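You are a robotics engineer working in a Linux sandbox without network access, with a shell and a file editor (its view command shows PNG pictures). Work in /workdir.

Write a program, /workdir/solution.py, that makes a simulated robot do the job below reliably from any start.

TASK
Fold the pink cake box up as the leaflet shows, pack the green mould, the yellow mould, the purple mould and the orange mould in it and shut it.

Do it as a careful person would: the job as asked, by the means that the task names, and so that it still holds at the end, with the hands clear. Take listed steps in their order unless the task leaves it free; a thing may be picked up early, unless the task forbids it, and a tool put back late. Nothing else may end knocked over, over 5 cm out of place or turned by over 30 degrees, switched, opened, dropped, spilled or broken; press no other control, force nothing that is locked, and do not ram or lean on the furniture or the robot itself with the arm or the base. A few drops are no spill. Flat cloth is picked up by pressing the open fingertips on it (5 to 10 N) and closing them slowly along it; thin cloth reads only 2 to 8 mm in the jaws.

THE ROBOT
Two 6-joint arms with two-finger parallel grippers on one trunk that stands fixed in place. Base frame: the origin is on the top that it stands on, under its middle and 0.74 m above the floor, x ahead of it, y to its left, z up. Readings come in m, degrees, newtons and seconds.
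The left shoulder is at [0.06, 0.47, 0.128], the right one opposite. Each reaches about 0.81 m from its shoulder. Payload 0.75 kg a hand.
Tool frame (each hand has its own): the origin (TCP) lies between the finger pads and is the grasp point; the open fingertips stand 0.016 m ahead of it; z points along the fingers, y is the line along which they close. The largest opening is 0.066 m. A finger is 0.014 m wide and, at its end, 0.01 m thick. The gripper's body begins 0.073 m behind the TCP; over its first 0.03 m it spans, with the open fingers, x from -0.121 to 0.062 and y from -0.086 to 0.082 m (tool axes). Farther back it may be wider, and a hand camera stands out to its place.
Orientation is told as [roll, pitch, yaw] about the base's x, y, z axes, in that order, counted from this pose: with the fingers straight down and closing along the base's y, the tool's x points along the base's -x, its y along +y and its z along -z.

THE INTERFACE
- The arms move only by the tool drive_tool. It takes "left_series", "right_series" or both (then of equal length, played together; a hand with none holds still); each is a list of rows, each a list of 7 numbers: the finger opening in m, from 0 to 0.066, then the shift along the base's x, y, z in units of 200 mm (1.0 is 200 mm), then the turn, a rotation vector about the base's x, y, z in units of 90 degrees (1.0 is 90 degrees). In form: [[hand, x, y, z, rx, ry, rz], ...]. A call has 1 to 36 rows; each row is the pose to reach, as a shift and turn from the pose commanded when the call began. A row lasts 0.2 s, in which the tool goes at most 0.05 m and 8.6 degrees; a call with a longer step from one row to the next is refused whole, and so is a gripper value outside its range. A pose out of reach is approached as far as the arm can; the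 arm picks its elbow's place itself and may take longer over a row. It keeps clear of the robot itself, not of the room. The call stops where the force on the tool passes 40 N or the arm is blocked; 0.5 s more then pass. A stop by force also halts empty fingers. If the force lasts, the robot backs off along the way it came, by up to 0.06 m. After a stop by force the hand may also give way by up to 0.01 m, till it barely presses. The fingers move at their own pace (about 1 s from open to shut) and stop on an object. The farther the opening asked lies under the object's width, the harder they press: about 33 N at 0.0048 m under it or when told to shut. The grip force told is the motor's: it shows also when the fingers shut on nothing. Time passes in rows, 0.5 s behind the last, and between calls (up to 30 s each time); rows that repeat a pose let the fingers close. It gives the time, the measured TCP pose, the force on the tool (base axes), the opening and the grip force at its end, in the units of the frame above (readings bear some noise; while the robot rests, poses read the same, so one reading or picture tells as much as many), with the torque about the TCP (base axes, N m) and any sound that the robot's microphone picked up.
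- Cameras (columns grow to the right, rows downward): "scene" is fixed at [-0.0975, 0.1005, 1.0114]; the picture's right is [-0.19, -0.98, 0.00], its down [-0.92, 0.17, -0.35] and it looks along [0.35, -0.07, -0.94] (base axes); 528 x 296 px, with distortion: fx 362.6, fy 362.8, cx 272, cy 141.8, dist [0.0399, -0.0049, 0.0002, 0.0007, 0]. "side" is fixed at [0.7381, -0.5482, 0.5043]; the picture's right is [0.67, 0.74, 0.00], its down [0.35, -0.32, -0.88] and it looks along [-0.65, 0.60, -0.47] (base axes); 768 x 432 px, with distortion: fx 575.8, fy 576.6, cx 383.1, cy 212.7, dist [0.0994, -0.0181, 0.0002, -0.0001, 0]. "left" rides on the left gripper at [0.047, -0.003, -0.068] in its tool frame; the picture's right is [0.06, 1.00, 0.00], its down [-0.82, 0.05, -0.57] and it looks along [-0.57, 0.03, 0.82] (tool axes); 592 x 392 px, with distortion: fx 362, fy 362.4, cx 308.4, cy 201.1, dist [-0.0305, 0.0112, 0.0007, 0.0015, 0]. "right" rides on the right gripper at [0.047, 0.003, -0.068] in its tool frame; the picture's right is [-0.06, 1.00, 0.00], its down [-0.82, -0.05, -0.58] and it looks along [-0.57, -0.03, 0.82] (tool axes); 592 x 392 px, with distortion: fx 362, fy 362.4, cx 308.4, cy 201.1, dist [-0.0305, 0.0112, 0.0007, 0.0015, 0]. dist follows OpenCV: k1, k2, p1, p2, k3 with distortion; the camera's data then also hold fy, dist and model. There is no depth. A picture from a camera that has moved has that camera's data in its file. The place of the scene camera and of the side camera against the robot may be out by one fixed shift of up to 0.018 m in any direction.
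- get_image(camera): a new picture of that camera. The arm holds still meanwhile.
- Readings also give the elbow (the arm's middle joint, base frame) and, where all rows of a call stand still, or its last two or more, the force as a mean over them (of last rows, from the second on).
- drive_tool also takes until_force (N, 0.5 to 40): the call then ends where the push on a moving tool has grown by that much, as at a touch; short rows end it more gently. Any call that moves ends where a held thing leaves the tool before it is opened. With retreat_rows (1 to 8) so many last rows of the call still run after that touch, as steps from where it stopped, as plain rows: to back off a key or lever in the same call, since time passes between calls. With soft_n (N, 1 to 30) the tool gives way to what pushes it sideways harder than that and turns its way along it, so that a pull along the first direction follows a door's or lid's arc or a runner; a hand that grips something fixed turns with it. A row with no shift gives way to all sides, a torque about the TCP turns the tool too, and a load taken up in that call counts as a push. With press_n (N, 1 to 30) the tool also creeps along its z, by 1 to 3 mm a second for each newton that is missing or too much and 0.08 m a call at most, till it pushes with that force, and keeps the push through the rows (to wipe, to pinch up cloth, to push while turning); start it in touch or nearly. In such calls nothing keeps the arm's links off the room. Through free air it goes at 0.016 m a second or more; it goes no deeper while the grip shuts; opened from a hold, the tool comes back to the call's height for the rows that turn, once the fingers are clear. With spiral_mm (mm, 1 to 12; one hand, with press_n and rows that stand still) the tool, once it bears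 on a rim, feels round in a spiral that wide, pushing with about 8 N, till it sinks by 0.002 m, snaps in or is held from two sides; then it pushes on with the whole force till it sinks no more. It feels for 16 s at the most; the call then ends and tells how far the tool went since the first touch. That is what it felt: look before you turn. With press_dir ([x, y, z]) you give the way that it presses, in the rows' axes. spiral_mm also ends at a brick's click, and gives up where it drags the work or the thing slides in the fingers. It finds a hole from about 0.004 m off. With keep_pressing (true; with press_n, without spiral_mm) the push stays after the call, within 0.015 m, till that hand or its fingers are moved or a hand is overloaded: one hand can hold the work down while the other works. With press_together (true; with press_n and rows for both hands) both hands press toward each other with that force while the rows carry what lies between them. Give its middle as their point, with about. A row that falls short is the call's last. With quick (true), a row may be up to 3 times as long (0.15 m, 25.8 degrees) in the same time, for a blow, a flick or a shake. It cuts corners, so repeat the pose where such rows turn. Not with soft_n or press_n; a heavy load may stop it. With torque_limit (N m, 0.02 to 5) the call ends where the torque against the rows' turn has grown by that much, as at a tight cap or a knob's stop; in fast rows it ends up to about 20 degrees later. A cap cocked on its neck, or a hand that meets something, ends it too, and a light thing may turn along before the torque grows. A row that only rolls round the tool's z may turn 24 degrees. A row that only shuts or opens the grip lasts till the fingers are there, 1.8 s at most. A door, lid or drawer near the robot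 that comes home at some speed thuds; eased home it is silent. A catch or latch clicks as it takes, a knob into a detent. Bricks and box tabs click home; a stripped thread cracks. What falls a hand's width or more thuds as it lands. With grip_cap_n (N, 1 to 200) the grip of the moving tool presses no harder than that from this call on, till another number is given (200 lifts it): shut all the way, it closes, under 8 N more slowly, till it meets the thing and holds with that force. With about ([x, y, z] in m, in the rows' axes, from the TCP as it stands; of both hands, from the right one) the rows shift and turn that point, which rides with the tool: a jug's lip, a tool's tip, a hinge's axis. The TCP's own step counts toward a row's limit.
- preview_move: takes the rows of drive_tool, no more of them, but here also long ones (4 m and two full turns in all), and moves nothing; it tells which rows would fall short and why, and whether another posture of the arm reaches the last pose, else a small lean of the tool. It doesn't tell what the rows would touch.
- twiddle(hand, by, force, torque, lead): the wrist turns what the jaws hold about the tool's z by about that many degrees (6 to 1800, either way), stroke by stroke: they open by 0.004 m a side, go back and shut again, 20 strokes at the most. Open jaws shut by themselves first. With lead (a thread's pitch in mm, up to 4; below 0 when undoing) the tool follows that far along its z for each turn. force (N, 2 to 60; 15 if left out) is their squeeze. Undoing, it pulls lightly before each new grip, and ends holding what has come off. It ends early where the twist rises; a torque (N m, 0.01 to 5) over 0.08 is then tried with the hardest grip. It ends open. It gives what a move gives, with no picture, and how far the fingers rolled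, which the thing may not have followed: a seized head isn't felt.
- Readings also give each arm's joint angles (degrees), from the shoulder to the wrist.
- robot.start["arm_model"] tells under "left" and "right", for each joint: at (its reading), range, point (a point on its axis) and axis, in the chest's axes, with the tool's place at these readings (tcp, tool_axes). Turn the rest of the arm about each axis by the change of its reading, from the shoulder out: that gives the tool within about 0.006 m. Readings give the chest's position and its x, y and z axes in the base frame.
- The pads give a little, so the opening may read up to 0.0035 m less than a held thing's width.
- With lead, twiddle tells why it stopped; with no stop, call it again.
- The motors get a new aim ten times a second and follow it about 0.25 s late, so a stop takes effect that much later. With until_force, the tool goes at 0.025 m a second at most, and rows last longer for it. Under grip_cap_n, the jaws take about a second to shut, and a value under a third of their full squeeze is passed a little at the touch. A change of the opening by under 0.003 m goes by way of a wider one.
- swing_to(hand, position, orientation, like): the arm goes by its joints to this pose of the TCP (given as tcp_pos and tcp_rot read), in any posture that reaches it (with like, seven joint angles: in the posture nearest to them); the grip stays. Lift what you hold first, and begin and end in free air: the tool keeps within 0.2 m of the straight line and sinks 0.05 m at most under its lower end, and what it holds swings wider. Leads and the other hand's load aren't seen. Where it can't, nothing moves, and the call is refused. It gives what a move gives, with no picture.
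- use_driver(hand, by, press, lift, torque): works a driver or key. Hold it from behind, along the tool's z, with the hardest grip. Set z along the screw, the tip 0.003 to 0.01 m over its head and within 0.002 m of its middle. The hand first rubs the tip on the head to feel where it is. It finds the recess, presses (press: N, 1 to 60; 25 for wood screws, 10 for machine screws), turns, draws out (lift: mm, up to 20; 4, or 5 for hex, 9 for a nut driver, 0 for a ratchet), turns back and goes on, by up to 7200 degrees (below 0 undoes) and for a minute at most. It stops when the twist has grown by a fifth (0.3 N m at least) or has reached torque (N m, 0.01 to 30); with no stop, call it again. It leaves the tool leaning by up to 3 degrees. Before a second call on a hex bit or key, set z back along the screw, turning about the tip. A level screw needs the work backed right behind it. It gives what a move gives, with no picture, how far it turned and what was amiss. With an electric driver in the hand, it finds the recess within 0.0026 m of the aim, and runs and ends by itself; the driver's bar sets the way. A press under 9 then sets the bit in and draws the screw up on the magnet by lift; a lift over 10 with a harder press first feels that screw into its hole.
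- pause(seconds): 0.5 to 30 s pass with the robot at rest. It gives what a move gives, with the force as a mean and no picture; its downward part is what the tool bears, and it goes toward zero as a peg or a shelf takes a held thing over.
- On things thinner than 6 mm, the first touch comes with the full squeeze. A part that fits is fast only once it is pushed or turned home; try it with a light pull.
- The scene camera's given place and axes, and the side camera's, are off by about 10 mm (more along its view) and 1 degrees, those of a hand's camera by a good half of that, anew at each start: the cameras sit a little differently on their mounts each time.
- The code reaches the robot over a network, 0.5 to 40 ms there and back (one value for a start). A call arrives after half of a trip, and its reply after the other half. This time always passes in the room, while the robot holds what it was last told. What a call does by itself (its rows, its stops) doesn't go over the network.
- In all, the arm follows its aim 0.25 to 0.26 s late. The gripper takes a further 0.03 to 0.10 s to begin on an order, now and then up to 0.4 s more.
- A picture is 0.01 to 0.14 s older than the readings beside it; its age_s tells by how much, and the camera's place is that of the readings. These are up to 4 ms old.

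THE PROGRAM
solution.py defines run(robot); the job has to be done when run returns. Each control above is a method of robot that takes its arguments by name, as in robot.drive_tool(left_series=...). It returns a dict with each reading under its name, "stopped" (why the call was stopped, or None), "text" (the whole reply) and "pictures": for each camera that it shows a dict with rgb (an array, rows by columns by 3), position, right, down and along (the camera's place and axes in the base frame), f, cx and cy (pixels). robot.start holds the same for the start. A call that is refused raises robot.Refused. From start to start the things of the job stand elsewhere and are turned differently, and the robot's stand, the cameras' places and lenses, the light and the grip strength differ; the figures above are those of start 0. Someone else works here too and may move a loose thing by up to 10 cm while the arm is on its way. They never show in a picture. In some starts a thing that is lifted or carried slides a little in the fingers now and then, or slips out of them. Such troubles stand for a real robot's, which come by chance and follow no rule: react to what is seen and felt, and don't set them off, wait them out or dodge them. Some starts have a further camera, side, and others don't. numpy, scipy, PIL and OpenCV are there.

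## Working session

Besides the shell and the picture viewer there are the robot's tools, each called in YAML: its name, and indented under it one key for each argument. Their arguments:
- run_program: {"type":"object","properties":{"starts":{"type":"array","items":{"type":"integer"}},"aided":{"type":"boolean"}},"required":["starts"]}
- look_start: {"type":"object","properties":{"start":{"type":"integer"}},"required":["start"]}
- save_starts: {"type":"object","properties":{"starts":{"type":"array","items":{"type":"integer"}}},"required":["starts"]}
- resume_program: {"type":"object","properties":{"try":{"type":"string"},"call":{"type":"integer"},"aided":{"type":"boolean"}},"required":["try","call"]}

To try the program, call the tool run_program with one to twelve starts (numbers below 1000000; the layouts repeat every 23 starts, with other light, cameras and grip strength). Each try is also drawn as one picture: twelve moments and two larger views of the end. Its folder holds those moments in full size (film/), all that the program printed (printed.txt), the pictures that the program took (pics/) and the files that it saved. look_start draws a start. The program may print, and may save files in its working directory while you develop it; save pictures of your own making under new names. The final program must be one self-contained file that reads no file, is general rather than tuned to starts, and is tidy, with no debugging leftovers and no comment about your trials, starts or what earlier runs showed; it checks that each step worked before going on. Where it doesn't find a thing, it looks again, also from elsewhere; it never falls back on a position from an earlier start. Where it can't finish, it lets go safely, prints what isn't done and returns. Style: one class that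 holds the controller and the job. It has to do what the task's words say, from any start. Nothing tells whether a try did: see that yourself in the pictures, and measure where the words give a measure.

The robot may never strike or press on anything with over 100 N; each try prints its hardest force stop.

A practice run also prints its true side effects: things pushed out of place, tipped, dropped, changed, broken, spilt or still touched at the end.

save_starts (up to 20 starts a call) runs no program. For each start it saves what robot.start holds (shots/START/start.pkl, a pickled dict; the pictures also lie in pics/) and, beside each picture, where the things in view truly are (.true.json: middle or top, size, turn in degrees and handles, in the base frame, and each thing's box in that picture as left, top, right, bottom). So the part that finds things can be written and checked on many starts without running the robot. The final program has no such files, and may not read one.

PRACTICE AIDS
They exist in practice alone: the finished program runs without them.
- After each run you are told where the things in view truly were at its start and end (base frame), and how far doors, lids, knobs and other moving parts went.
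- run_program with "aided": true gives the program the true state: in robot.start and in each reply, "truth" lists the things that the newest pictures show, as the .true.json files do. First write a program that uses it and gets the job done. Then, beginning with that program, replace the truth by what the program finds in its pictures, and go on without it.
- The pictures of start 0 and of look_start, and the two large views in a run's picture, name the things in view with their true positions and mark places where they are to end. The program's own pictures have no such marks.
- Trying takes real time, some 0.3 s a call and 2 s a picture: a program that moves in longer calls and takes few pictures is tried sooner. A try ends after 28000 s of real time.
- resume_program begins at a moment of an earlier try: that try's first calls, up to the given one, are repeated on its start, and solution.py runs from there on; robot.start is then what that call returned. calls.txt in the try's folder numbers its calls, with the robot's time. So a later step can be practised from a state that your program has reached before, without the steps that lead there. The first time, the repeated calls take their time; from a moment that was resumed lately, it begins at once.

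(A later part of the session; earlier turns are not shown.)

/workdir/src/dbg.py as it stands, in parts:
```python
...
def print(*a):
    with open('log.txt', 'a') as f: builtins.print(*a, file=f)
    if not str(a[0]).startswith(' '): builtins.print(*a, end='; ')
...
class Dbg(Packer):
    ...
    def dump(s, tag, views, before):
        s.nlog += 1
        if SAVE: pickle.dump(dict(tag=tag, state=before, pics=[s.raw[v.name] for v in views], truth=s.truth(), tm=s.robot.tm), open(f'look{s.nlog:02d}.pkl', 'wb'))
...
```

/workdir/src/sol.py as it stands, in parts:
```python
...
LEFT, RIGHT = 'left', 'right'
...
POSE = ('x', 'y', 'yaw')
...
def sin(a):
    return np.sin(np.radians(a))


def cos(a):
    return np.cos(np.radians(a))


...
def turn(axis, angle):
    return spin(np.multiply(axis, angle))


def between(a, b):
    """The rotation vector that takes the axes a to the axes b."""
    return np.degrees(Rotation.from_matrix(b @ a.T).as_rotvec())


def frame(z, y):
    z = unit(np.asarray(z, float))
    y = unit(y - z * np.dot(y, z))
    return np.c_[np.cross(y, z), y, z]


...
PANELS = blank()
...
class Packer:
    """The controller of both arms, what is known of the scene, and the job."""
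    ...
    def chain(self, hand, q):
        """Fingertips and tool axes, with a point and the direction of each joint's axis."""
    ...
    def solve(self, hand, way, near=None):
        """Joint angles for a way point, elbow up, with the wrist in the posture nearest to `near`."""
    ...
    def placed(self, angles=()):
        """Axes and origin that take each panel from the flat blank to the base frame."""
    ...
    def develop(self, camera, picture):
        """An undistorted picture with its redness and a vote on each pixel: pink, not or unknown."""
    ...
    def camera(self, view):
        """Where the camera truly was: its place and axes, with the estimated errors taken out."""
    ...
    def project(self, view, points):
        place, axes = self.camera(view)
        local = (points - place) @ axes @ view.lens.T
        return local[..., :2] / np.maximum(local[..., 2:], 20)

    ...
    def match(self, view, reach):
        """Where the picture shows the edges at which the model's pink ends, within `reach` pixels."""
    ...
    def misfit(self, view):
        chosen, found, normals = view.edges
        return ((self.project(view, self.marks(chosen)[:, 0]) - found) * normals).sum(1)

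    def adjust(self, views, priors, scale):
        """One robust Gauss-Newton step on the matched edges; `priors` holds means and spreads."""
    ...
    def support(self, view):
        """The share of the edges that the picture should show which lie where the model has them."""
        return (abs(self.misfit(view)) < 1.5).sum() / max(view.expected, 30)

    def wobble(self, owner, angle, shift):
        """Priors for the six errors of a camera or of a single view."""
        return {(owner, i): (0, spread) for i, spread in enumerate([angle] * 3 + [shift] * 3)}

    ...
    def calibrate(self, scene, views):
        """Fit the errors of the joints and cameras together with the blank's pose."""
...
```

run_program:
  starts: [11,9,4,0]
  aided: true

```text
start 11: the program ran to its end; ended at 299 s after 122 calls; force stops 0; side effects: cake box front is still touched; picture: runs/062_start11/film.png
truly, at the start (base frame, m): pink cake box middle [0.222, -0.118, 0.002], turned 89.0 degrees; mould middle [0.07, 0.339, 0.02], turned -129.0 degrees; pink cake box inside top [0.218, -0.118, 0.003], turned 89.0 degrees; mould middle [0.017, 0.274, 0.02], turned -122.0 degrees; mould middle [0.135, 0.286, 0.02], turned -115.0 degrees; mould middle [0.083, 0.221, 0.02], turned -108.0 degrees; pink cake box left inner wall middle [0.218, -0.317, 0.002], turned to 0.0 degrees (shut 90.0, open 0.0); pink cake box left front ear middle [0.3, -0.248, 0.002], turned to -0.0 degrees (shut 90.0, open 0.0); pink cake box left wall top middle [0.218, -0.286, 0.002], turned to 0.0 degrees (shut 90.0, open 0.0); pink cake box left outer wall middle [0.219, -0.255, 0.002], turned to -0.0 degrees (shut 90.0, open 0.0); small white board middle [0.076, 0.28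, 0.005], turned -129.0 degrees; pink cake box right inner wall middle [0.226, 0.08, 0.002], turned to 0.0 degrees (shut 90.0, open 0.0); pink cake box left back ear middle [0.139, -0.245, 0.002], turned to 0.0 degrees (shut 90.0, open 0.0); pink cake box right wall top middle [0.225, 0.05, 0.002], turned to 0.0 degrees (shut 90.0, open 0.0); pink cake box front wall middle [0.304, -0.12, 0.002], turned to -0.0 degrees (shut 90.0, open 0.0); pink cake box right front ear middle [0.305, 0.009, 0.002], turned to -0.0 degrees (shut 90.0, open 0.0)
truly, at the end (base frame, m): pink cake box middle [0.26, -0.076, 0.002], turned 95.0 degrees; mould middle [0.07, 0.339, 0.02], turned -129.0 degrees; pink cake box inside top [0.256, -0.076, 0.003], turned 95.0 degrees; mould middle [0.017, 0.274, 0.02], turned -122.0 degrees; mould middle [0.135, 0.286, 0.02], turned -115.0 degrees; mould middle [0.083, 0.221, 0.02], turned -108.0 degrees; pink cake box right front ear middle [0.309, 0.057, 0.028], turned to -12.7 degrees (shut 90.0, open 0.0); pink cake box front wall middle [0.315, -0.071, 0.029], turned to 88.6 degrees (shut 90.0, open 0.0); pink cake box right outer wall middle [0.249, 0.06, 0.002], turned to 0.5 degrees (shut 90.0, open 0.0); pink cake box right wall top middle [0.246, 0.091, 0.002], turned to 1.0 degrees (shut 90.0, open 0.0); pink cake box right inner wall middle [0.244, 0.122, 0.003], turned to 1.1 degrees (shut 90.0, open 0.0); pink cake box right back ear middle [0.179, 0.043, 0.025], turned to -31.7 degrees (shut 90.0, open 0.0); pink cake box right lid wing middle [0.177, 0.035, 0.109], turned to 1.2 degrees (shut 90.0, open 0.0); pink cake box back wall middle [0.201, -0.081, 0.029], turned to 79.0 degrees (shut 90.0, open 0.0); pink cake box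 lid middle [0.187, -0.082, 0.108], turned to 1.2 degrees (shut 90.0, open 0.0); pink cake box left front ear middle [0.3, -0.178, 0.029], turned to 88.5 degrees (shut 90.0, open 0.0)
truly, parts that move: pink cake box left inner wall turns from 90 (shut) to 0 (open) degrees: 0 at the start, -0.1 to 0 on the way, -0.1 at the end; pink cake box left front ear turns from 90 (shut) to 0 (open) degrees: -0 at the start, -27.8 to 155.7 on the way, 88.5 at the end; pink cake box left wall top turns from 90 (shut) to 0 (open) degrees: 0 at the start, 0 to 0.5 on the way, 0.3 at the end; pink cake box left outer wall turns from 90 (shut) to 0 (open) degrees: -0 at the start, -0 to 0.2 on the way, 0.2 at the end; pink cake box right inner wall turns from 90 (shut) to 0 (open) degrees: 0 at the start, 0 to 1.8 on the way, 1.1 at the end; pink cake box left back ear turns from 90 (shut) to 0 (open) degrees: 0 at the start, -42.9 to 143.8 on the way, 81.5 at the end; pink cake box right wall top turns from 90 (shut) to 0 (open) degrees: 0 at the start, 0 to 2.1 on the way, 1 at the end; pink cake box front wall turns from 90 (shut) to 0 (open) degrees: -0 at the start, -0 to 147.8 on the way, 88.6 at the end
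blank_found #0; front_wall_folded #44; back_wall_folded #71; back_ear-_folded #100; front_ear-_folded #115; stopped at 122;

start 9: the program ran to its end; ended at 304 s after 131 calls; force stops 0; side effects: cake box front is still touched; picture: runs/062_start9/film.png
truly, at the start (base frame, m): pink cake box middle [0.29, 0.056, 0.002], turned 105.0 degrees; mould middle [0.124, 0.333, 0.021], turned -166.0 degrees; pink cake box inside top [0.287, 0.055, 0.003], turned 105.0 degrees; mould middle [0.042, 0.313, 0.021], turned -159.0 degrees; mould middle [0.143, 0.251, 0.021], turned -152.0 degrees; mould middle [0.062, 0.231, 0.021], turned -145.0 degrees; pink cake box right inner wall middle [0.239, 0.248, 0.002], turned to 0.0 degrees (shut 90.0, open 0.0); pink cake box right front ear middle [0.335, 0.201, 0.002], turned to -0.0 degrees (shut 90.0, open 0.0); pink cake box right wall top middle [0.247, 0.218, 0.002], turned to -0.0 degrees (shut 90.0, open 0.0); pink cake box left inner wall middle [0.342, -0.136, 0.002], turned to -0.0 degrees (shut 90.0, open 0.0); pink cake box right outer wall middle [0.255, 0.188, 0.002], turned to -0.0 degrees (shut 90.0, open 0.0); pink cake box left wall top middle [0.334, -0.106, 0.002], turned to -0.0 degrees (shut 90.0, open 0.0); small white board middle [0.093, 0.282, 0.005], turned -166.0 degrees; pink cake box left outer wall middle [0.326, -0.076, 0.002], turned to -0.0 degrees (shut 90.0, open 0.0); pink cake box right back ear middle [0.179, 0.159, 0.002], turned to 0.0 degrees (shut 90.0, open 0.0)
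truly, at the end (base frame, m): pink cake box middle [0.26, -0.082, 0.002], turned 95.0 degrees; mould middle [0.124, 0.332, 0.02], turned -167.0 degrees; pink cake box inside top [0.256, -0.083, 0.003], turned 95.0 degrees; mould middle [0.042, 0.313, 0.02], turned -160.0 degrees; mould middle [0.143, 0.251, 0.02], turned -153.0 degrees; mould middle [0.062, 0.231, 0.02], turned -146.0 degrees; pink cake box right front ear middle [0.308, 0.051, 0.028], turned to -12.2 degrees (shut 90.0, open 0.0); pink cake box right outer wall middle [0.248, 0.054, 0.002], turned to 0.5 degrees (shut 90.0, open 0.0); pink cake box front wall middle [0.315, -0.077, 0.029], turned to 88.5 degrees (shut 90.0, open 0.0); pink cake box right wall top middle [0.245, 0.085, 0.002], turned to 1.0 degrees (shut 90.0, open 0.0); pink cake box right inner wall middle [0.242, 0.116, 0.003], turned to 1.1 degrees (shut 90.0, open 0.0); pink cake box right back ear middle [0.178, 0.036, 0.025], turned to -29.2 degrees (shut 90.0, open 0.0); pink cake box back wall middle [0.201, -0.088, 0.029], turned to 78.0 degrees (shut 90.0, open 0.0); pink cake box right lid wing middle [0.174, 0.028, 0.109], turned to 1.2 degrees (shut 90.0, open 0.0); pink cake box lid middle [0.185, -0.089, 0.108], turned to 1.1 degrees (shut 90.0, open 0.0); pink cake box left front ear middle [0.301, -0.184, 0.029], turned to 89.8 degrees (shut 90.0, open 0.0)
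truly, parts that move: pink cake box right inner wall turns from 90 (shut) to 0 (open) degrees: 0 at the start, 0 to 2 on the way, 1.1 at the end; pink cake box right front ear turns from 90 (shut) to 0 (open) degrees: -0 at the start, -27 to 0.1 on the way, -12.2 at the end; pink cake box right wall top turns from 90 (shut) to 0 (open) degrees: -0 at the start, -0 to 2.4 on the way, 1 at the end; pink cake box left inner wall turns from 90 (shut) to 0 (open) degrees: -0 at the start, -0 to 0.1 on the way, 0.1 at the end; pink cake box right outer wall turns from 90 (shut) to 0 (open) degrees: -0 at the start, -0.1 to 5.4 on the way, 0.5 at the end; pink cake box left wall top turns from 90 (shut) to 0 (open) degrees: -0 at the start, -0 to 0.5 on the way, 0.4 at the end; pink cake box left outer wall turns from 90 (shut) to 0 (open) degrees: -0 at the start, -0 to 0.2 on the way, 0.1 at the end; pink cake box right back ear turns from 90 (shut) to 0 (open) degrees: 0 at the start, -58.2 to 2.4 on the way, -29.2 at the end
blank_found #0; front_wall_folded #44; back_wall_folded #80; back_ear-_folded #109; front_ear-_folded #124; stopped at 131;

start 4: the program ran to its end; ended at 311 s after 131 calls; force stops 0; side effects: cake box front is still touched; picture: runs/062_start4/film.png
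truly, at the start (base frame, m): pink cake box middle [0.21, -0.105, 0.002], turned 67.0 degrees; mould middle [0.106, 0.249, 0.02], turned -68.0 degrees; pink cake box inside top [0.206, -0.104, 0.003], turned 67.0 degrees; mould middle [0.137, 0.171, 0.02], turned -61.0 degrees; mould middle [0.184, 0.28, 0.02], turned -54.0 degrees; mould middle [0.215, 0.202, 0.02], turned -47.0 degrees; pink cake box left front ear middle [0.234, -0.255, 0.002], turned to -0.0 degrees (shut 90.0, open 0.0); pink cake box left inner wall middle [0.132, -0.288, 0.002], turned to 0.0 degrees (shut 90.0, open 0.0); pink cake box left wall top middle [0.144, -0.26, 0.002], turned to 0.0 degrees (shut 90.0, open 0.0); pink cake box left outer wall middle [0.157, -0.231, 0.002], turned to -0.0 degrees (shut 90.0, open 0.0); pink cake box front wall middle [0.285, -0.137, 0.002], turned to -0.0 degrees (shut 90.0, open 0.0); small white board middle [0.16, 0.226, 0.005], turned -68.0 degrees
truly, at the end (base frame, m): pink cake box middle [0.27, -0.076, 0.002], turned 96.0 degrees; mould middle [0.106, 0.249, 0.02], turned -68.0 degrees; pink cake box inside top [0.266, -0.077, 0.003], turned 96.0 degrees; mould middle [0.137, 0.171, 0.02], turned -61.0 degrees; mould middle [0.184, 0.28, 0.02], turned -54.0 degrees; mould middle [0.215, 0.202, 0.02], turned -47.0 degrees; pink cake box right front ear middle [0.316, 0.057, 0.028], turned to -11.7 degrees (shut 90.0, open 0.0); pink cake box front wall middle [0.324, -0.071, 0.029], turned to 88.0 degrees (shut 90.0, open 0.0); pink cake box right outer wall middle [0.256, 0.059, 0.002], turned to 0.5 degrees (shut 90.0, open 0.0); pink cake box right wall top middle [0.253, 0.091, 0.002], turned to 1.0 degrees (shut 90.0, open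 0.0); pink cake box right inner wall middle [0.25, 0.121, 0.003], turned to 1.1 degrees (shut 90.0, open 0.0); pink cake box right back ear middle [0.186, 0.041, 0.025], turned to -32.7 degrees (shut 90.0, open 0.0); pink cake box right lid wing middle [0.185, 0.033, 0.109], turned to 1.2 degrees (shut 90.0, open 0.0); pink cake box back wall middle [0.211, -0.082, 0.029], turned to 79.1 degrees (shut 90.0, open 0.0); pink cake box lid middle [0.197, -0.084, 0.108], turned to 1.1 degrees (shut 90.0, open 0.0); pink cake box left front ear middle [0.311, -0.176, 0.029], turned to 93.8 degrees (shut 90.0, open 0.0)
truly, parts that move: pink cake box left front ear turns from 90 (shut) to 0 (open) degrees: -0 at the start, -26.2 to 165.1 on the way, 93.8 at the end; pink cake box left inner wall turns from 90 (shut) to 0 (open) degrees: 0 at the start, 0 to 0 on the way, -0 at the end; pink cake box left wall top turns from 90 (shut) to 0 (open) degrees: 0 at the start, 0 to 0.3 on the way, 0.3 at the end; pink cake box left outer wall turns from 90 (shut) to 0 (open) degrees: -0 at the start, -0 to 0.7 on the way, 0 at the end; pink cake box front wall turns from 90 (shut) to 0 (open) degrees: -0 at the start, -0 to 147.3 on the way, 88 at the end; pink cake box left back ear turns from 90 (shut) to 0 (open) degrees: 0 at the start, -41.3 to 143.7 on the way, 81.4 at the end; pink cake box back wall turns from 90 (shut) to 0 (open) degrees: -0 at the start, -0.3 to 157.7 on the way, 79.1 at the end; pink cake box right front ear turns from 90 (shut) to 0 (open) degrees: -0 at the start, -26.2 to -0 on the way, -11.7 at the end
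blank_found #0; front_wall_folded #44; back_wall_folded #80; back_ear-_folded #109; front_ear-_folded #124; stopped at 131;

start 0: the program ran to its end; ended at 314 s after 131 calls; force stops 0; side effects: cake box front is still touched; picture: runs/062_start0/film.png
truly, at the start (base frame, m): pink cake box middle [0.222, -0.044, 0.002], turned 75.0 degrees; mould middle [0.104, 0.311, 0.02], turned -109.0 degrees; pink cake box inside top [0.218, -0.043, 0.003], turned 75.0 degrees; mould middle [0.077, 0.231, 0.02], turned -102.0 degrees; mould middle [0.184, 0.284, 0.02], turned -95.0 degrees; mould middle [0.157, 0.204, 0.02], turned -88.0 degrees; pink cake box right front ear middle [0.333, 0.059, 0.002], turned to -0.0 degrees (shut 90.0, open 0.0); pink cake box right outer wall middle [0.258, 0.088, 0.002], turned to -0.0 degrees (shut 90.0, open 0.0); pink cake box front wall middle [0.301, -0.065, 0.002], turned to -0.0 degrees (shut 90.0, open 0.0); pink cake box right wall top middle [0.266, 0.118, 0.002], turned to 0.0 degrees (shut 90.0, open 0.0); pink cake box right inner wall middle [0.274, 0.148, 0.002], turned to 0.0 degrees (shut 90.0, open 0.0); pink cake box right back ear middle [0.178, 0.101, 0.002], turned to 0.0 degrees (shut 90.0, open 0.0); pink cake box back wall middle [0.143, -0.023, 0.002], turned to -0.0 degrees (shut 90.0, open 0.0); pink cake box left front ear middle [0.267, -0.189, 0.002], turned to -0.0 degrees (shut 90.0, open 0.0); pink cake box right lid wing middle [0.095, 0.111, 0.002], turned to 0.0 degrees (shut 90.0, open 0.0); pink cake box left outer wall middle [0.187, -0.176, 0.002], turned to -0.0 degrees (shut 90.0, open 0.0)
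truly, at the end (base frame, m): pink cake box middle [0.265, -0.082, 0.002], turned 95.0 degrees; mould middle [0.104, 0.311, 0.02], turned -109.0 degrees; pink cake box inside top [0.261, -0.083, 0.003], turned 95.0 degrees; mould middle [0.077, 0.231, 0.02], turned -102.0 degrees; mould middle [0.184, 0.284, 0.02], turned -95.0 degrees; mould middle [0.157, 0.204, 0.02], turned -88.0 degrees; pink cake box right front ear middle [0.313, 0.05, 0.028], turned to -11.0 degrees (shut 90.0, open 0.0); pink cake box front wall middle [0.319, -0.078, 0.029], turned to 88.4 degrees (shut 90.0, open 0.0); pink cake box right outer wall middle [0.253, 0.054, 0.002], turned to 0.6 degrees (shut 90.0, open 0.0); pink cake box right wall top middle [0.25, 0.085, 0.002], turned to 1.1 degrees (shut 90.0, open 0.0); pink cake box right inner wall middle [0.248, 0.116, 0.004], turned to 1.1 degrees (shut 90.0, open 0.0); pink cake box right back ear middle [0.183, 0.036, 0.025], turned to -31.2 degrees (shut 90.0, open 0.0); pink cake box right lid wing middle [0.181, 0.028, 0.109], turned to 1.2 degrees (shut 90.0, open 0.0); pink cake box back wall middle [0.205, -0.087, 0.029], turned to 78.6 degrees (shut 90.0, open 0.0); pink cake box lid middle [0.191, -0.089, 0.108], turned to 1.2 degrees (shut 90.0, open 0.0); pink cake box left front ear middle [0.305, -0.185, 0.029], turned to 87.4 degrees (shut 90.0, open 0.0)
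truly, parts that move: pink cake box right front ear turns from 90 (shut) to 0 (open) degrees: -0 at the start, -24.9 to -0 on the way, -11 at the end; pink cake box right outer wall turns from 90 (shut) to 0 (open) degrees: -0 at the start, -0 to 5 on the way, 0.6 at the end; pink cake box front wall turns from 90 (shut) to 0 (open) degrees: -0 at the start, -0 to 146.9 on the way, 88.4 at the end; pink cake box right wall top turns from 90 (shut) to 0 (open) degrees: 0 at the start, 0 to 2.2 on the way, 1.1 at the end; pink cake box right inner wall turns from 90 (shut) to 0 (open) degrees: 0 at the start, 0 to 1.8 on the way, 1.1 at the end; pink cake box right back ear turns from 90 (shut) to 0 (open) degrees: 0 at the start, -61.5 to 2.7 on the way, -31.2 at the end; pink cake box back wall turns from 90 (shut) to 0 (open) degrees: -0 at the start, -0.2 to 157.2 on the way, 78.6 at the end; pink cake box left front ear turns from 90 (shut) to 0 (open) degrees: -0 at the start, -24.9 to 154.5 on the way, 87.4 at the end
blank_found #0; front_wall_folded #44; back_wall_folded #80; back_ear-_folded #109; front_ear-_folded #124; stopped at 131;
```

```bash
cd /workdir/runs; for d in 062*; do echo "== $d"; cut -c1-230 $d/log.txt; done
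```

```text
== 062_start0
blank_found #0
  cal True support [88, 97, 89, 97, 92, 93, 94, 88, 84, 97, 80, 87, 87, 89, 98, 78, 79, 93, 83] own [0.13, 0.11, 0.09, 0.31, 0.36, 0.47]
   left [-0.5  0.3 -0.4  0.5  0.5  1.1] [ 0.6 -0.1 -0.2  0.6  5.1 -0.4] [-0.03, 0.08]
   right [ 0.2  0.2 -0.1  0.4 -1.6 -1.3] [-0.4  0.8  0.3  2.7  0.4 -2.4] [-0.02, 0.06]
  cal t71 (226 -44 -15) err[3.6 0.2 0.3]
front_wall_folded #44
  look2 0.90 t101 (284 -118 -6) err[3.5 1.  0.2]
  look3 0.90 t117 (296 -128 -2) err[3.  1.1 0.5]
  look4 0.93 t173 (295 -124 -1) err[ 3.6  0.9 -0.2] front=87 fe+=-11 fe-=-12
back_wall_folded #80
    tight fold_back right margin 34@16 room 9@0
    tight grab_front left margin 29@0 room 12@1
    tight fingertip left margin 26@0 room 11@0
  look5 0.88 t250 (271 -122 -0) err[ 3.6  0.5 -0.1] back=94 tuck=-13 be+=-30 be-=-30 i-=5
back_ear-_folded #109
    tight grab_front left margin 37@1 room 8@0
  look6 0.86 t266 (270 -85 6) err[4.1 0.5 0.5] i+=4[1]
    tight fold_ear right margin 23@1 room 0@17
  look7 0.84 t295 (269 -84 5) err[ 3.7 -0.6  0.5] back=82[79] i+=7[1] be-=81
front_ear-_folded #124
  look8 0.82 t314 (268 -82 5) err[ 2.8 -0.3  0.2] i+=7[1] fe-=87 i-=-1
stopped at 131
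== 062_start11
blank_found #0
  cal True support [94, 76, 92, 87, 83, 71, 91, 88, 95, 66, 95, 97, 94, 99, 97, 97, 96, 95, 94] own [0.06, 0.09, 0.06, 0.34, 0.34, 0.39]
   left [ 1.4  0.6 -1.2 -2.  -2.1 -0.3] [-0.2 -0.2 -0.1  2.1 -1.2  5.2] [-0.0, 0.01]
   right [ 1.1 -0.1 -0.2 -3.6 -1.3 -1.3] [-0.4  0.5  0.3 -3.3  1.7 -0.7] [-0.0, -0.02]
  cal t73 (228 -121 -1) err[ 6.  -3.3 -0.5]
front_wall_folded #44
  look2 0.93 t103 (294 -128 0) err[ 6.1 -3.5 -0.7]
  look3 0.86 t159 (294 -122 0) err[ 6.1 -2.9  0.1] front=88 fe+=-14 fe-=-14 top-=4[0]
back_wall_folded #71
    tight fold_back right margin 33@16 room 8@0
    tight fingertip left margin 28@0 room 11@0
  look4 0.92 t235 (266 -120 1) err[ 6.2 -2.9 -0.2] back=94 tuck=-13 be+=-31 be-=-31
back_ear-_folded #100
    tight grab_front left margin 38@0 room 8@0
  look5 0.84 t250 (268 -82 5) err[ 6.8 -3.6 -0.4] be+=-27[-32] i+=5[1]
    tight fold_ear right margin 22@1 room 0@17
  look6 0.81 t278 (267 -79 5) err[ 5.7 -2.4 -0.3] back=81 be+=-31 be-=82 wing-=-4[0]
front_ear-_folded #115
  look7 0.81 t298 (266 -79 5) err[ 6.3 -2.9 -0.5] fe-=88
stopped at 122
== 062_start4
blank_found #0
  cal True support [98, 95, 98, 89, 89, 76, 95, 89, 85, 87, 87, 84, 99, 97, 98, 97, 95, 94, 88] own [0.12, 0.11, 0.1, 0.4, 0.34, 0.53]
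   left [-0.6 -0.3 -0.2  3.7 -0.4  1.8] [ 0.3  0.3  0.  -3.4 -0.3  6.4] [0.0, 0.02]
   right [-1.   0.1  0.6  0.9  1.9 -1.8] [ -0.1   0.1  -0.2   5.6  -3.2 -13.2] [0.02, 0.0]
  cal t68 (207 -109 -24) err[-2.7 -3.6 -0.7]
front_wall_folded #44
  look2 0.87 t98 (277 -131 -6) err[-4.3 -4.  -0.5]
  look3 0.88 t114 (285 -129 -1) err[-4.6 -4.9 -0.8] top-=-4[0]
  look4 0.84 t170 (284 -129 -0) err[-4.5 -4.6 -1.1] front=87 fe+=-12 top+=-5[0] fe-=-13 i-=5[-0]
back_wall_folded #80
    tight fold_back right margin 35@1 room 8@0
    tight grab_front left margin 30@4 room 12@1
    tight fingertip left margin 27@0 room 11@0
  look5 0.91 t247 (260 -130 1) err[-3.3 -4.5 -0.6] back=96 tuck=-8[-12] be+=-32 i+=7 be-=-33 top-=-11 i-=13
back_ear-_folded #109
    tight grab_front left margin 36@1 room 9@1
  look6 0.91 t262 (265 -83 5) err[-3.9 -4.8 -0.3] tuck=-13 i+=7[1]
    tight fold_ear right margin 23@1 room 0@17
  look7 0.89 t292 (263 -81 4) err[-6.4 -5.2 -0.8] front=74[88] back=83[79] lid=-6[1] tuck=-2[-12] wing+=4[1] i+=8[1] fe-=-7[-12] be-=83 o-=-7[0] top-=-7[0] i-=13[-0]
front_ear-_folded #124
  look8 0.83 t310 (265 -81 5) err[-4.7 -5.  -1.3] front=76[88] lid=-4[1] i+=8[1] fe-=91[94] top-=-7[0] i-=13[-0]
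stopped at 131
== 062_start9
blank_found #0
  cal True support [94, 96, 78, 88, 99, 89, 80, 92, 94, 92, 92, 81, 92, 92, 76, 80, 83, 70, 85] own [0.16, 0.09, 0.1, 0.45, 0.45, 0.6]
   left [ 0.6  0.5 -0.5 -1.6 -0.9 -0.1] [-0.1  0.1  0.   2.8  0.7  7.9] [-0.02, -0.02]
   right [-0.6  0.2 -0.3  1.3 -0.3 -0.8] [-0.2 -0.1 -0.2  5.8 -0.7  8. ] [-0.04, 0.06]
  cal t68 (296 57 15) err[ 5.6  0.6 -0.2]
front_wall_folded #44
  look2 0.89 t100 (348 -113 1) err[4.2 1.8 0.3]
  look3 0.91 t116 (350 -129 -0) err[ 4.9  1.2 -0.2]
    !! travel room left -1 park
  look4 0.90 t170 (349 -126 1) err[ 3.5 -0.5 -0.3] front=87 fe+=-13 top+=7[0] i+=-4[0] fe-=-12
back_wall_folded #80
    tight fingertip left margin 18@0 room 11@0
  look5 0.94 t243 (327 -126 2) err[4.  0.3 0.2] back=94 tuck=-11 be+=-28 top+=9[1] be-=-29
back_ear-_folded #109
    tight grab_front left margin 31@0 room 10@0
  look6 0.87 t255 (269 -84 6) err[4.2 0.  0.1] top+=7[1] i+=-6[1]
    tight fold_ear right margin 23@1 room 2@17
  look7 0.84 t286 (267 -83 6) err[3.5 0.1 0. ] back=79 top+=8[1] i+=-5[1] be-=83 top-=5[0] i-=6[0]
front_ear-_folded #124
  look8 0.85 t304 (264 -82 5) err[3.6 0.2 0.2] top+=7[1] i+=-6[1] fe-=89
stopped at 131
```

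```bash
cd /workdir/src; cat > off.py <<'E'
import sys,pickle,time,glob; sys.path.insert(0,'../dev')
from sol import *
np.set_printoptions(precision=1,suppress=True,linewidth=200)
def load(f,cls=Packer):
    d=pickle.load(open(f,'rb')); s=cls.__new__(cls); s.__dict__.update(d['state']); V=[]
    for c,p,r in d['pics']: s.reading=r; V.append(s.develop(c,p))
    return s,V,d
def draw(s,v,k=1):
    im=cv2.resize(v.rgb.clip(0,255).astype(np.uint8)[...,::-1],None,fx=k,fy=k,interpolation=cv2.INTER_CUBIC); m=cv2.resize(v.hidden.astype(np.uint8),None,fx=k,fy=k)>0; im[m]=im[m]*.6
    for n,(R,t) in s.placed().items(): cv2.polylines(im,[((s.project(v,t+(PANELS[n].outline+1.5*Z)@R.T)*k+(k-1)/2)*16).astype(np.int32)],True,(255,255,0),1,cv2.LINE_AA,4) if DRAWMODEL else 0
    ch,f,n=v.edges; r=s.misfit(v)
    for p,e in zip(f,r): cv2.circle(im,(int(k*p[0]+k/2),int(k*p[1]+k/2)),1,(0,255,0) if abs(e)<1.5 else (0,0,255),-1)
    return im
DRAWMODEL=True
def sheet(ims,nc,f='../tmp/v.png'):
    H=max(i.shape[0] for i in ims); W=max(i.shape[1] for i in ims); ims=[np.pad(i,((0,H-i.shape[0]),(0,W-i.shape[1]),(0,0))) for i in ims]; ims+=[0*ims[0]]*(-len(ims)%nc)
    cv2.imwrite(f,np.vstack([np.hstack(ims[i:i+nc]) for i in range(0,len(ims),nc)]))
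E
cat > t3.py <<'E'
from off import *
# per-view camera poses against the true blank, then linear model comparison
out={}
for n in(0,4,9,11):
    s,V,d=load(f'../runs/062_start{n}/look01.pkl'); s.calibrate(V[0],V[1:]); T=d['truth']; free=dict(s.est); rows=[]
    for v in V[1:]:
        for i in range(3): s.match(v,3); s.adjust([v],s.wobble(v.name,5,30),.75)
        r=s.misfit(v); J=[]
        for i in range(6): s.est[v.name,i]+=.01; J.append((s.misfit(v)-r)/.01); s.est[v.name,i]-=.01
        J=np.array(J); H=(J/(1+(r/.75)**2))@J.T; p,R=s.camera(v); B,c=s.placed()['base']
        rows.append(dict(h=v.camera,q=v.joints,w=v.weight,p=(p-c)@B,R=B.T@R,H=H,p0=v.place,R0=v.axes,sup=s.support(v)))
    out[n]=(rows,T,[free[k] for k in POSE])
pickle.dump(out,open('cal.pkl','wb'))
E
cat > t4.py <<'E'
from off import *
out=pickle.load(open('cal.pkl','rb')); s=Packer(SimpleNamespace(start=pickle.load(open('../shots/0/start.pkl','rb'))))
def J(h,q,w,pt):
    tip,R,P,A=s.chain(h,q); k=np.pi/180; Jq=np.r_[A.T,np.cross(A,pt-P).T*k]; sh=s.shoulder[h]
    geo=[]
    for j in range(1,6):
        for e in np.eye(3):
            fr=frame(A[j],A[j-1] if j!=2 else P[2]-P[1]); e=fr@e; geo.append((np.r_[e,np.cross(e,pt-P[j])*k],np.r_[0,0,0,e]))
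    return dict(off=Jq,flex=(Jq*(w-[0,6,3,0,0,0]))[:,1:3],gain=Jq*q/57,cyc=np.c_[Jq*sin(q),Jq*cos(q)],cyc2=np.c_[Jq*sin(2*q),Jq*cos(2*q)],bshift=np.r_[np.zeros((3,3)),np.eye(3)],btilt=np.r_[np.eye(3),np.cross(np.eye(3),pt-sh).T*k][:,:2],
        lrot=np.array([g[0] for g in geo]).T,lshift=np.array([g[1] for g in geo]).T,wflex=Jq[:,3:]*np.array([np.cross(tip+R@[-28,0,-111]-P[j],-Z*7e-3)@A[j] for j in(3,4,5)]))
def fit(n,sig,fixed=True,own=(.2,.7)):
    rows,T,_=out[n]; B=turn(Z,T['yaw']); c=np.array([T['x'],T['y'],0]); A=[];b=[];ld=0
    for r in rows:
        p,R=c+B@r['p'],B@r['R']; F=np.kron(np.eye(2),R.T); y=F@np.r_[between(r['R0'],R),p-r['p0']]; j=J(r['h'],r['q'],r['w'],p)
        M=np.hstack([F@j[k]*sig[k] for k in sig]+[np.diag([.6]*3+[5]*3)]); M=np.c_[M*(r['h']==LEFT),M*(r['h']==RIGHT)]
        G=-F@np.c_[np.r_[0,0,0,X],np.r_[0,0,0,Y],np.r_[Z,np.cross(Z,p-c)*np.pi/180]]*([.3,.3,.3] if fixed else [20,20,3])
        W=np.linalg.cholesky(np.linalg.inv(np.linalg.inv(r['H'])+np.diag([own[0]**2]*3+[own[1]**2]*3))).T; A.append(W@np.c_[M,G]); b.append(W@y); ld-=2*np.log(np.diag(W)).sum()
    A=np.vstack(A);b=np.concatenate(b); H=A.T@A+np.eye(A.shape[1]); x=np.linalg.solve(H,A.T@b); chi=((A@x-b)**2).sum()+x@x
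    return chi+np.linalg.slogdet(H)[1]+ld,chi,x,H
base=dict(off=np.array([2,1,1,2.5,2,2]))
if __name__=='__main__':
  for name,ex in [('-',{})]+[(f'{k}{v}',{k:v}) for k,vs in dict(flex=(.08,),gain=(.2,.5),cyc=(.2,.5),cyc2=(.1,.3),bshift=(1,3),btilt=(.2,.5),lrot=(.1,.3),lshift=(.5,1.5),wflex=(.5,1.5)).items() for v in vs]:
    R=[fit(n,base|ex) for n in out]; Fr=[fit(n,base|ex,False) for n in out]
    print(name.ljust(10),'evid',np.round([r[0] for r in R]),round(sum(r[0] for r in R)),'chi',np.round([r[1] for r in R]),'free',np.round([r[1] for r in Fr]),'err',np.round([r[2][-3:-1]*20 for r in Fr]).ravel())
  print('sigma',np.sqrt(np.diag(np.linalg.inv(fit(0,base,False)[3])))[-3:]*[20,20,3])
  for own in((.05,.3),(.1,.5),(.1,1),(.2,.7),(.3,1),(.15,.3)): print(own,round(sum(fit(n,base,True,own)[0] for n in out)))
E
export OMP_NUM_THREADS=1; python3 t3.py; python3 t4.py
```

```text
-          evid [ 45. 134. 151. 124.] 454 chi [ 89. 175. 191. 161.] free [ 68. 107. 111.  68.] err [ 3.  0. -3. -4.  5.  1.  6. -4.]
flex0.08   evid [ 47. 133. 155. 125.] 460 chi [ 86. 168. 189. 157.] free [ 63. 107. 107.  67.] err [ 3.  0. -3. -4.  6.  1.  6. -4.]
gain0.2    evid [ 53. 131. 160. 127.] 471 chi [ 79. 154. 181. 146.] free [ 59. 102. 106.  62.] err [ 3.  0. -3. -4.  6.  1.  6. -4.]
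gain0.5    evid [ 65. 143. 172. 137.] 516 chi [ 74. 148. 176. 139.] free [ 54. 101. 101.  58.] err [ 3.  0. -3. -4.  6.  1.  6. -4.]
cyc0.2     evid [ 52. 129. 157. 124.] 463 chi [ 79. 152. 179. 144.] free [ 58.  99. 104.  60.] err [ 3.  0. -3. -4.  6.  1.  6. -4.]
cyc0.5     evid [ 69. 142. 170. 137.] 517 chi [ 71. 140. 167. 133.] free [51. 92. 95. 54.] err [ 3.  0. -3. -4.  6.  1.  6. -4.]
cyc20.1    evid [ 49. 125. 151. 121.] 445 chi [ 80. 152. 177. 144.] free [ 60.  96. 102.  63.] err [ 3. -0. -3. -4.  6.  1.  6. -4.]
cyc20.3    evid [ 70. 140. 165. 135.] 510 chi [ 69. 136. 160. 129.] free [51. 87. 90. 56.] err [ 3. -0. -3. -4.  6.  1.  6. -4.]
bshift1    evid [ 31.  93. 106.  66.] 296 chi [ 72. 130. 141.  99.] free [ 60. 105. 103.  52.] err [ 3.  0. -3. -4.  6.  1.  6. -3.]
bshift3    evid [26. 81. 80. 30.] 217 chi [ 58. 109. 107.  55.] free [ 55. 103. 100.  44.] err [ 4.  1. -3. -3.  6.  1.  6. -3.]
btilt0.2   evid [  8. 120.  62. 109.] 299 chi [ 48. 157.  97. 141.] free [41. 83. 58. 64.] err [ 2.  0. -4. -3.  4.  1.  5. -4.]
btilt0.5   evid [  5. 122.  52. 109.] 288 chi [ 40. 153.  81. 136.] free [34. 78. 48. 63.] err [ 2.  1. -4. -3.  4.  1.  5. -4.]
lrot0.1    evid [ 39. 130. 134. 120.] 422 chi [ 78. 164. 167. 151.] free [ 59. 100.  95.  66.] err [ 3.  0. -3. -4.  5.  1.  6. -4.]
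lrot0.3    evid [ 43. 131. 129. 119.] 423 chi [ 66. 150. 147. 137.] free [48. 91. 83. 63.] err [ 3.  0. -3. -4.  6.  1.  6. -4.]
lshift0.5  evid [ 27. 100. 111. 110.] 348 chi [ 63. 133. 142. 139.] free [46. 84. 81. 59.] err [ 3.  0. -3. -3.  6.  1.  6. -4.]
lshift1.5  evid [ 30.  81. 107.  99.] 318 chi [ 48.  94. 118. 110.] free [35. 69. 67. 47.] err [ 3.  0. -3. -3.  6.  2.  7. -4.]
wflex0.5   evid [ 42. 139. 156. 128.] 465 chi [ 81. 173. 189. 158.] free [ 60. 106. 109.  66.] err [ 3.  0. -3. -4.  6.  1.  5. -4.]
wflex1.5   evid [ 49. 148. 166. 136.] 499 chi [ 79. 172. 188. 157.] free [ 58. 105. 108.  64.] err [ 3. -0. -3. -4.  6.  1.  5. -4.]
sigma [0.6 0.5 0.1]
(0.05, 0.3) 834
(0.1, 0.5) 555
(0.1, 1) 447
(0.2, 0.7) 454
(0.3, 1) 456
(0.15, 0.3) 653
```

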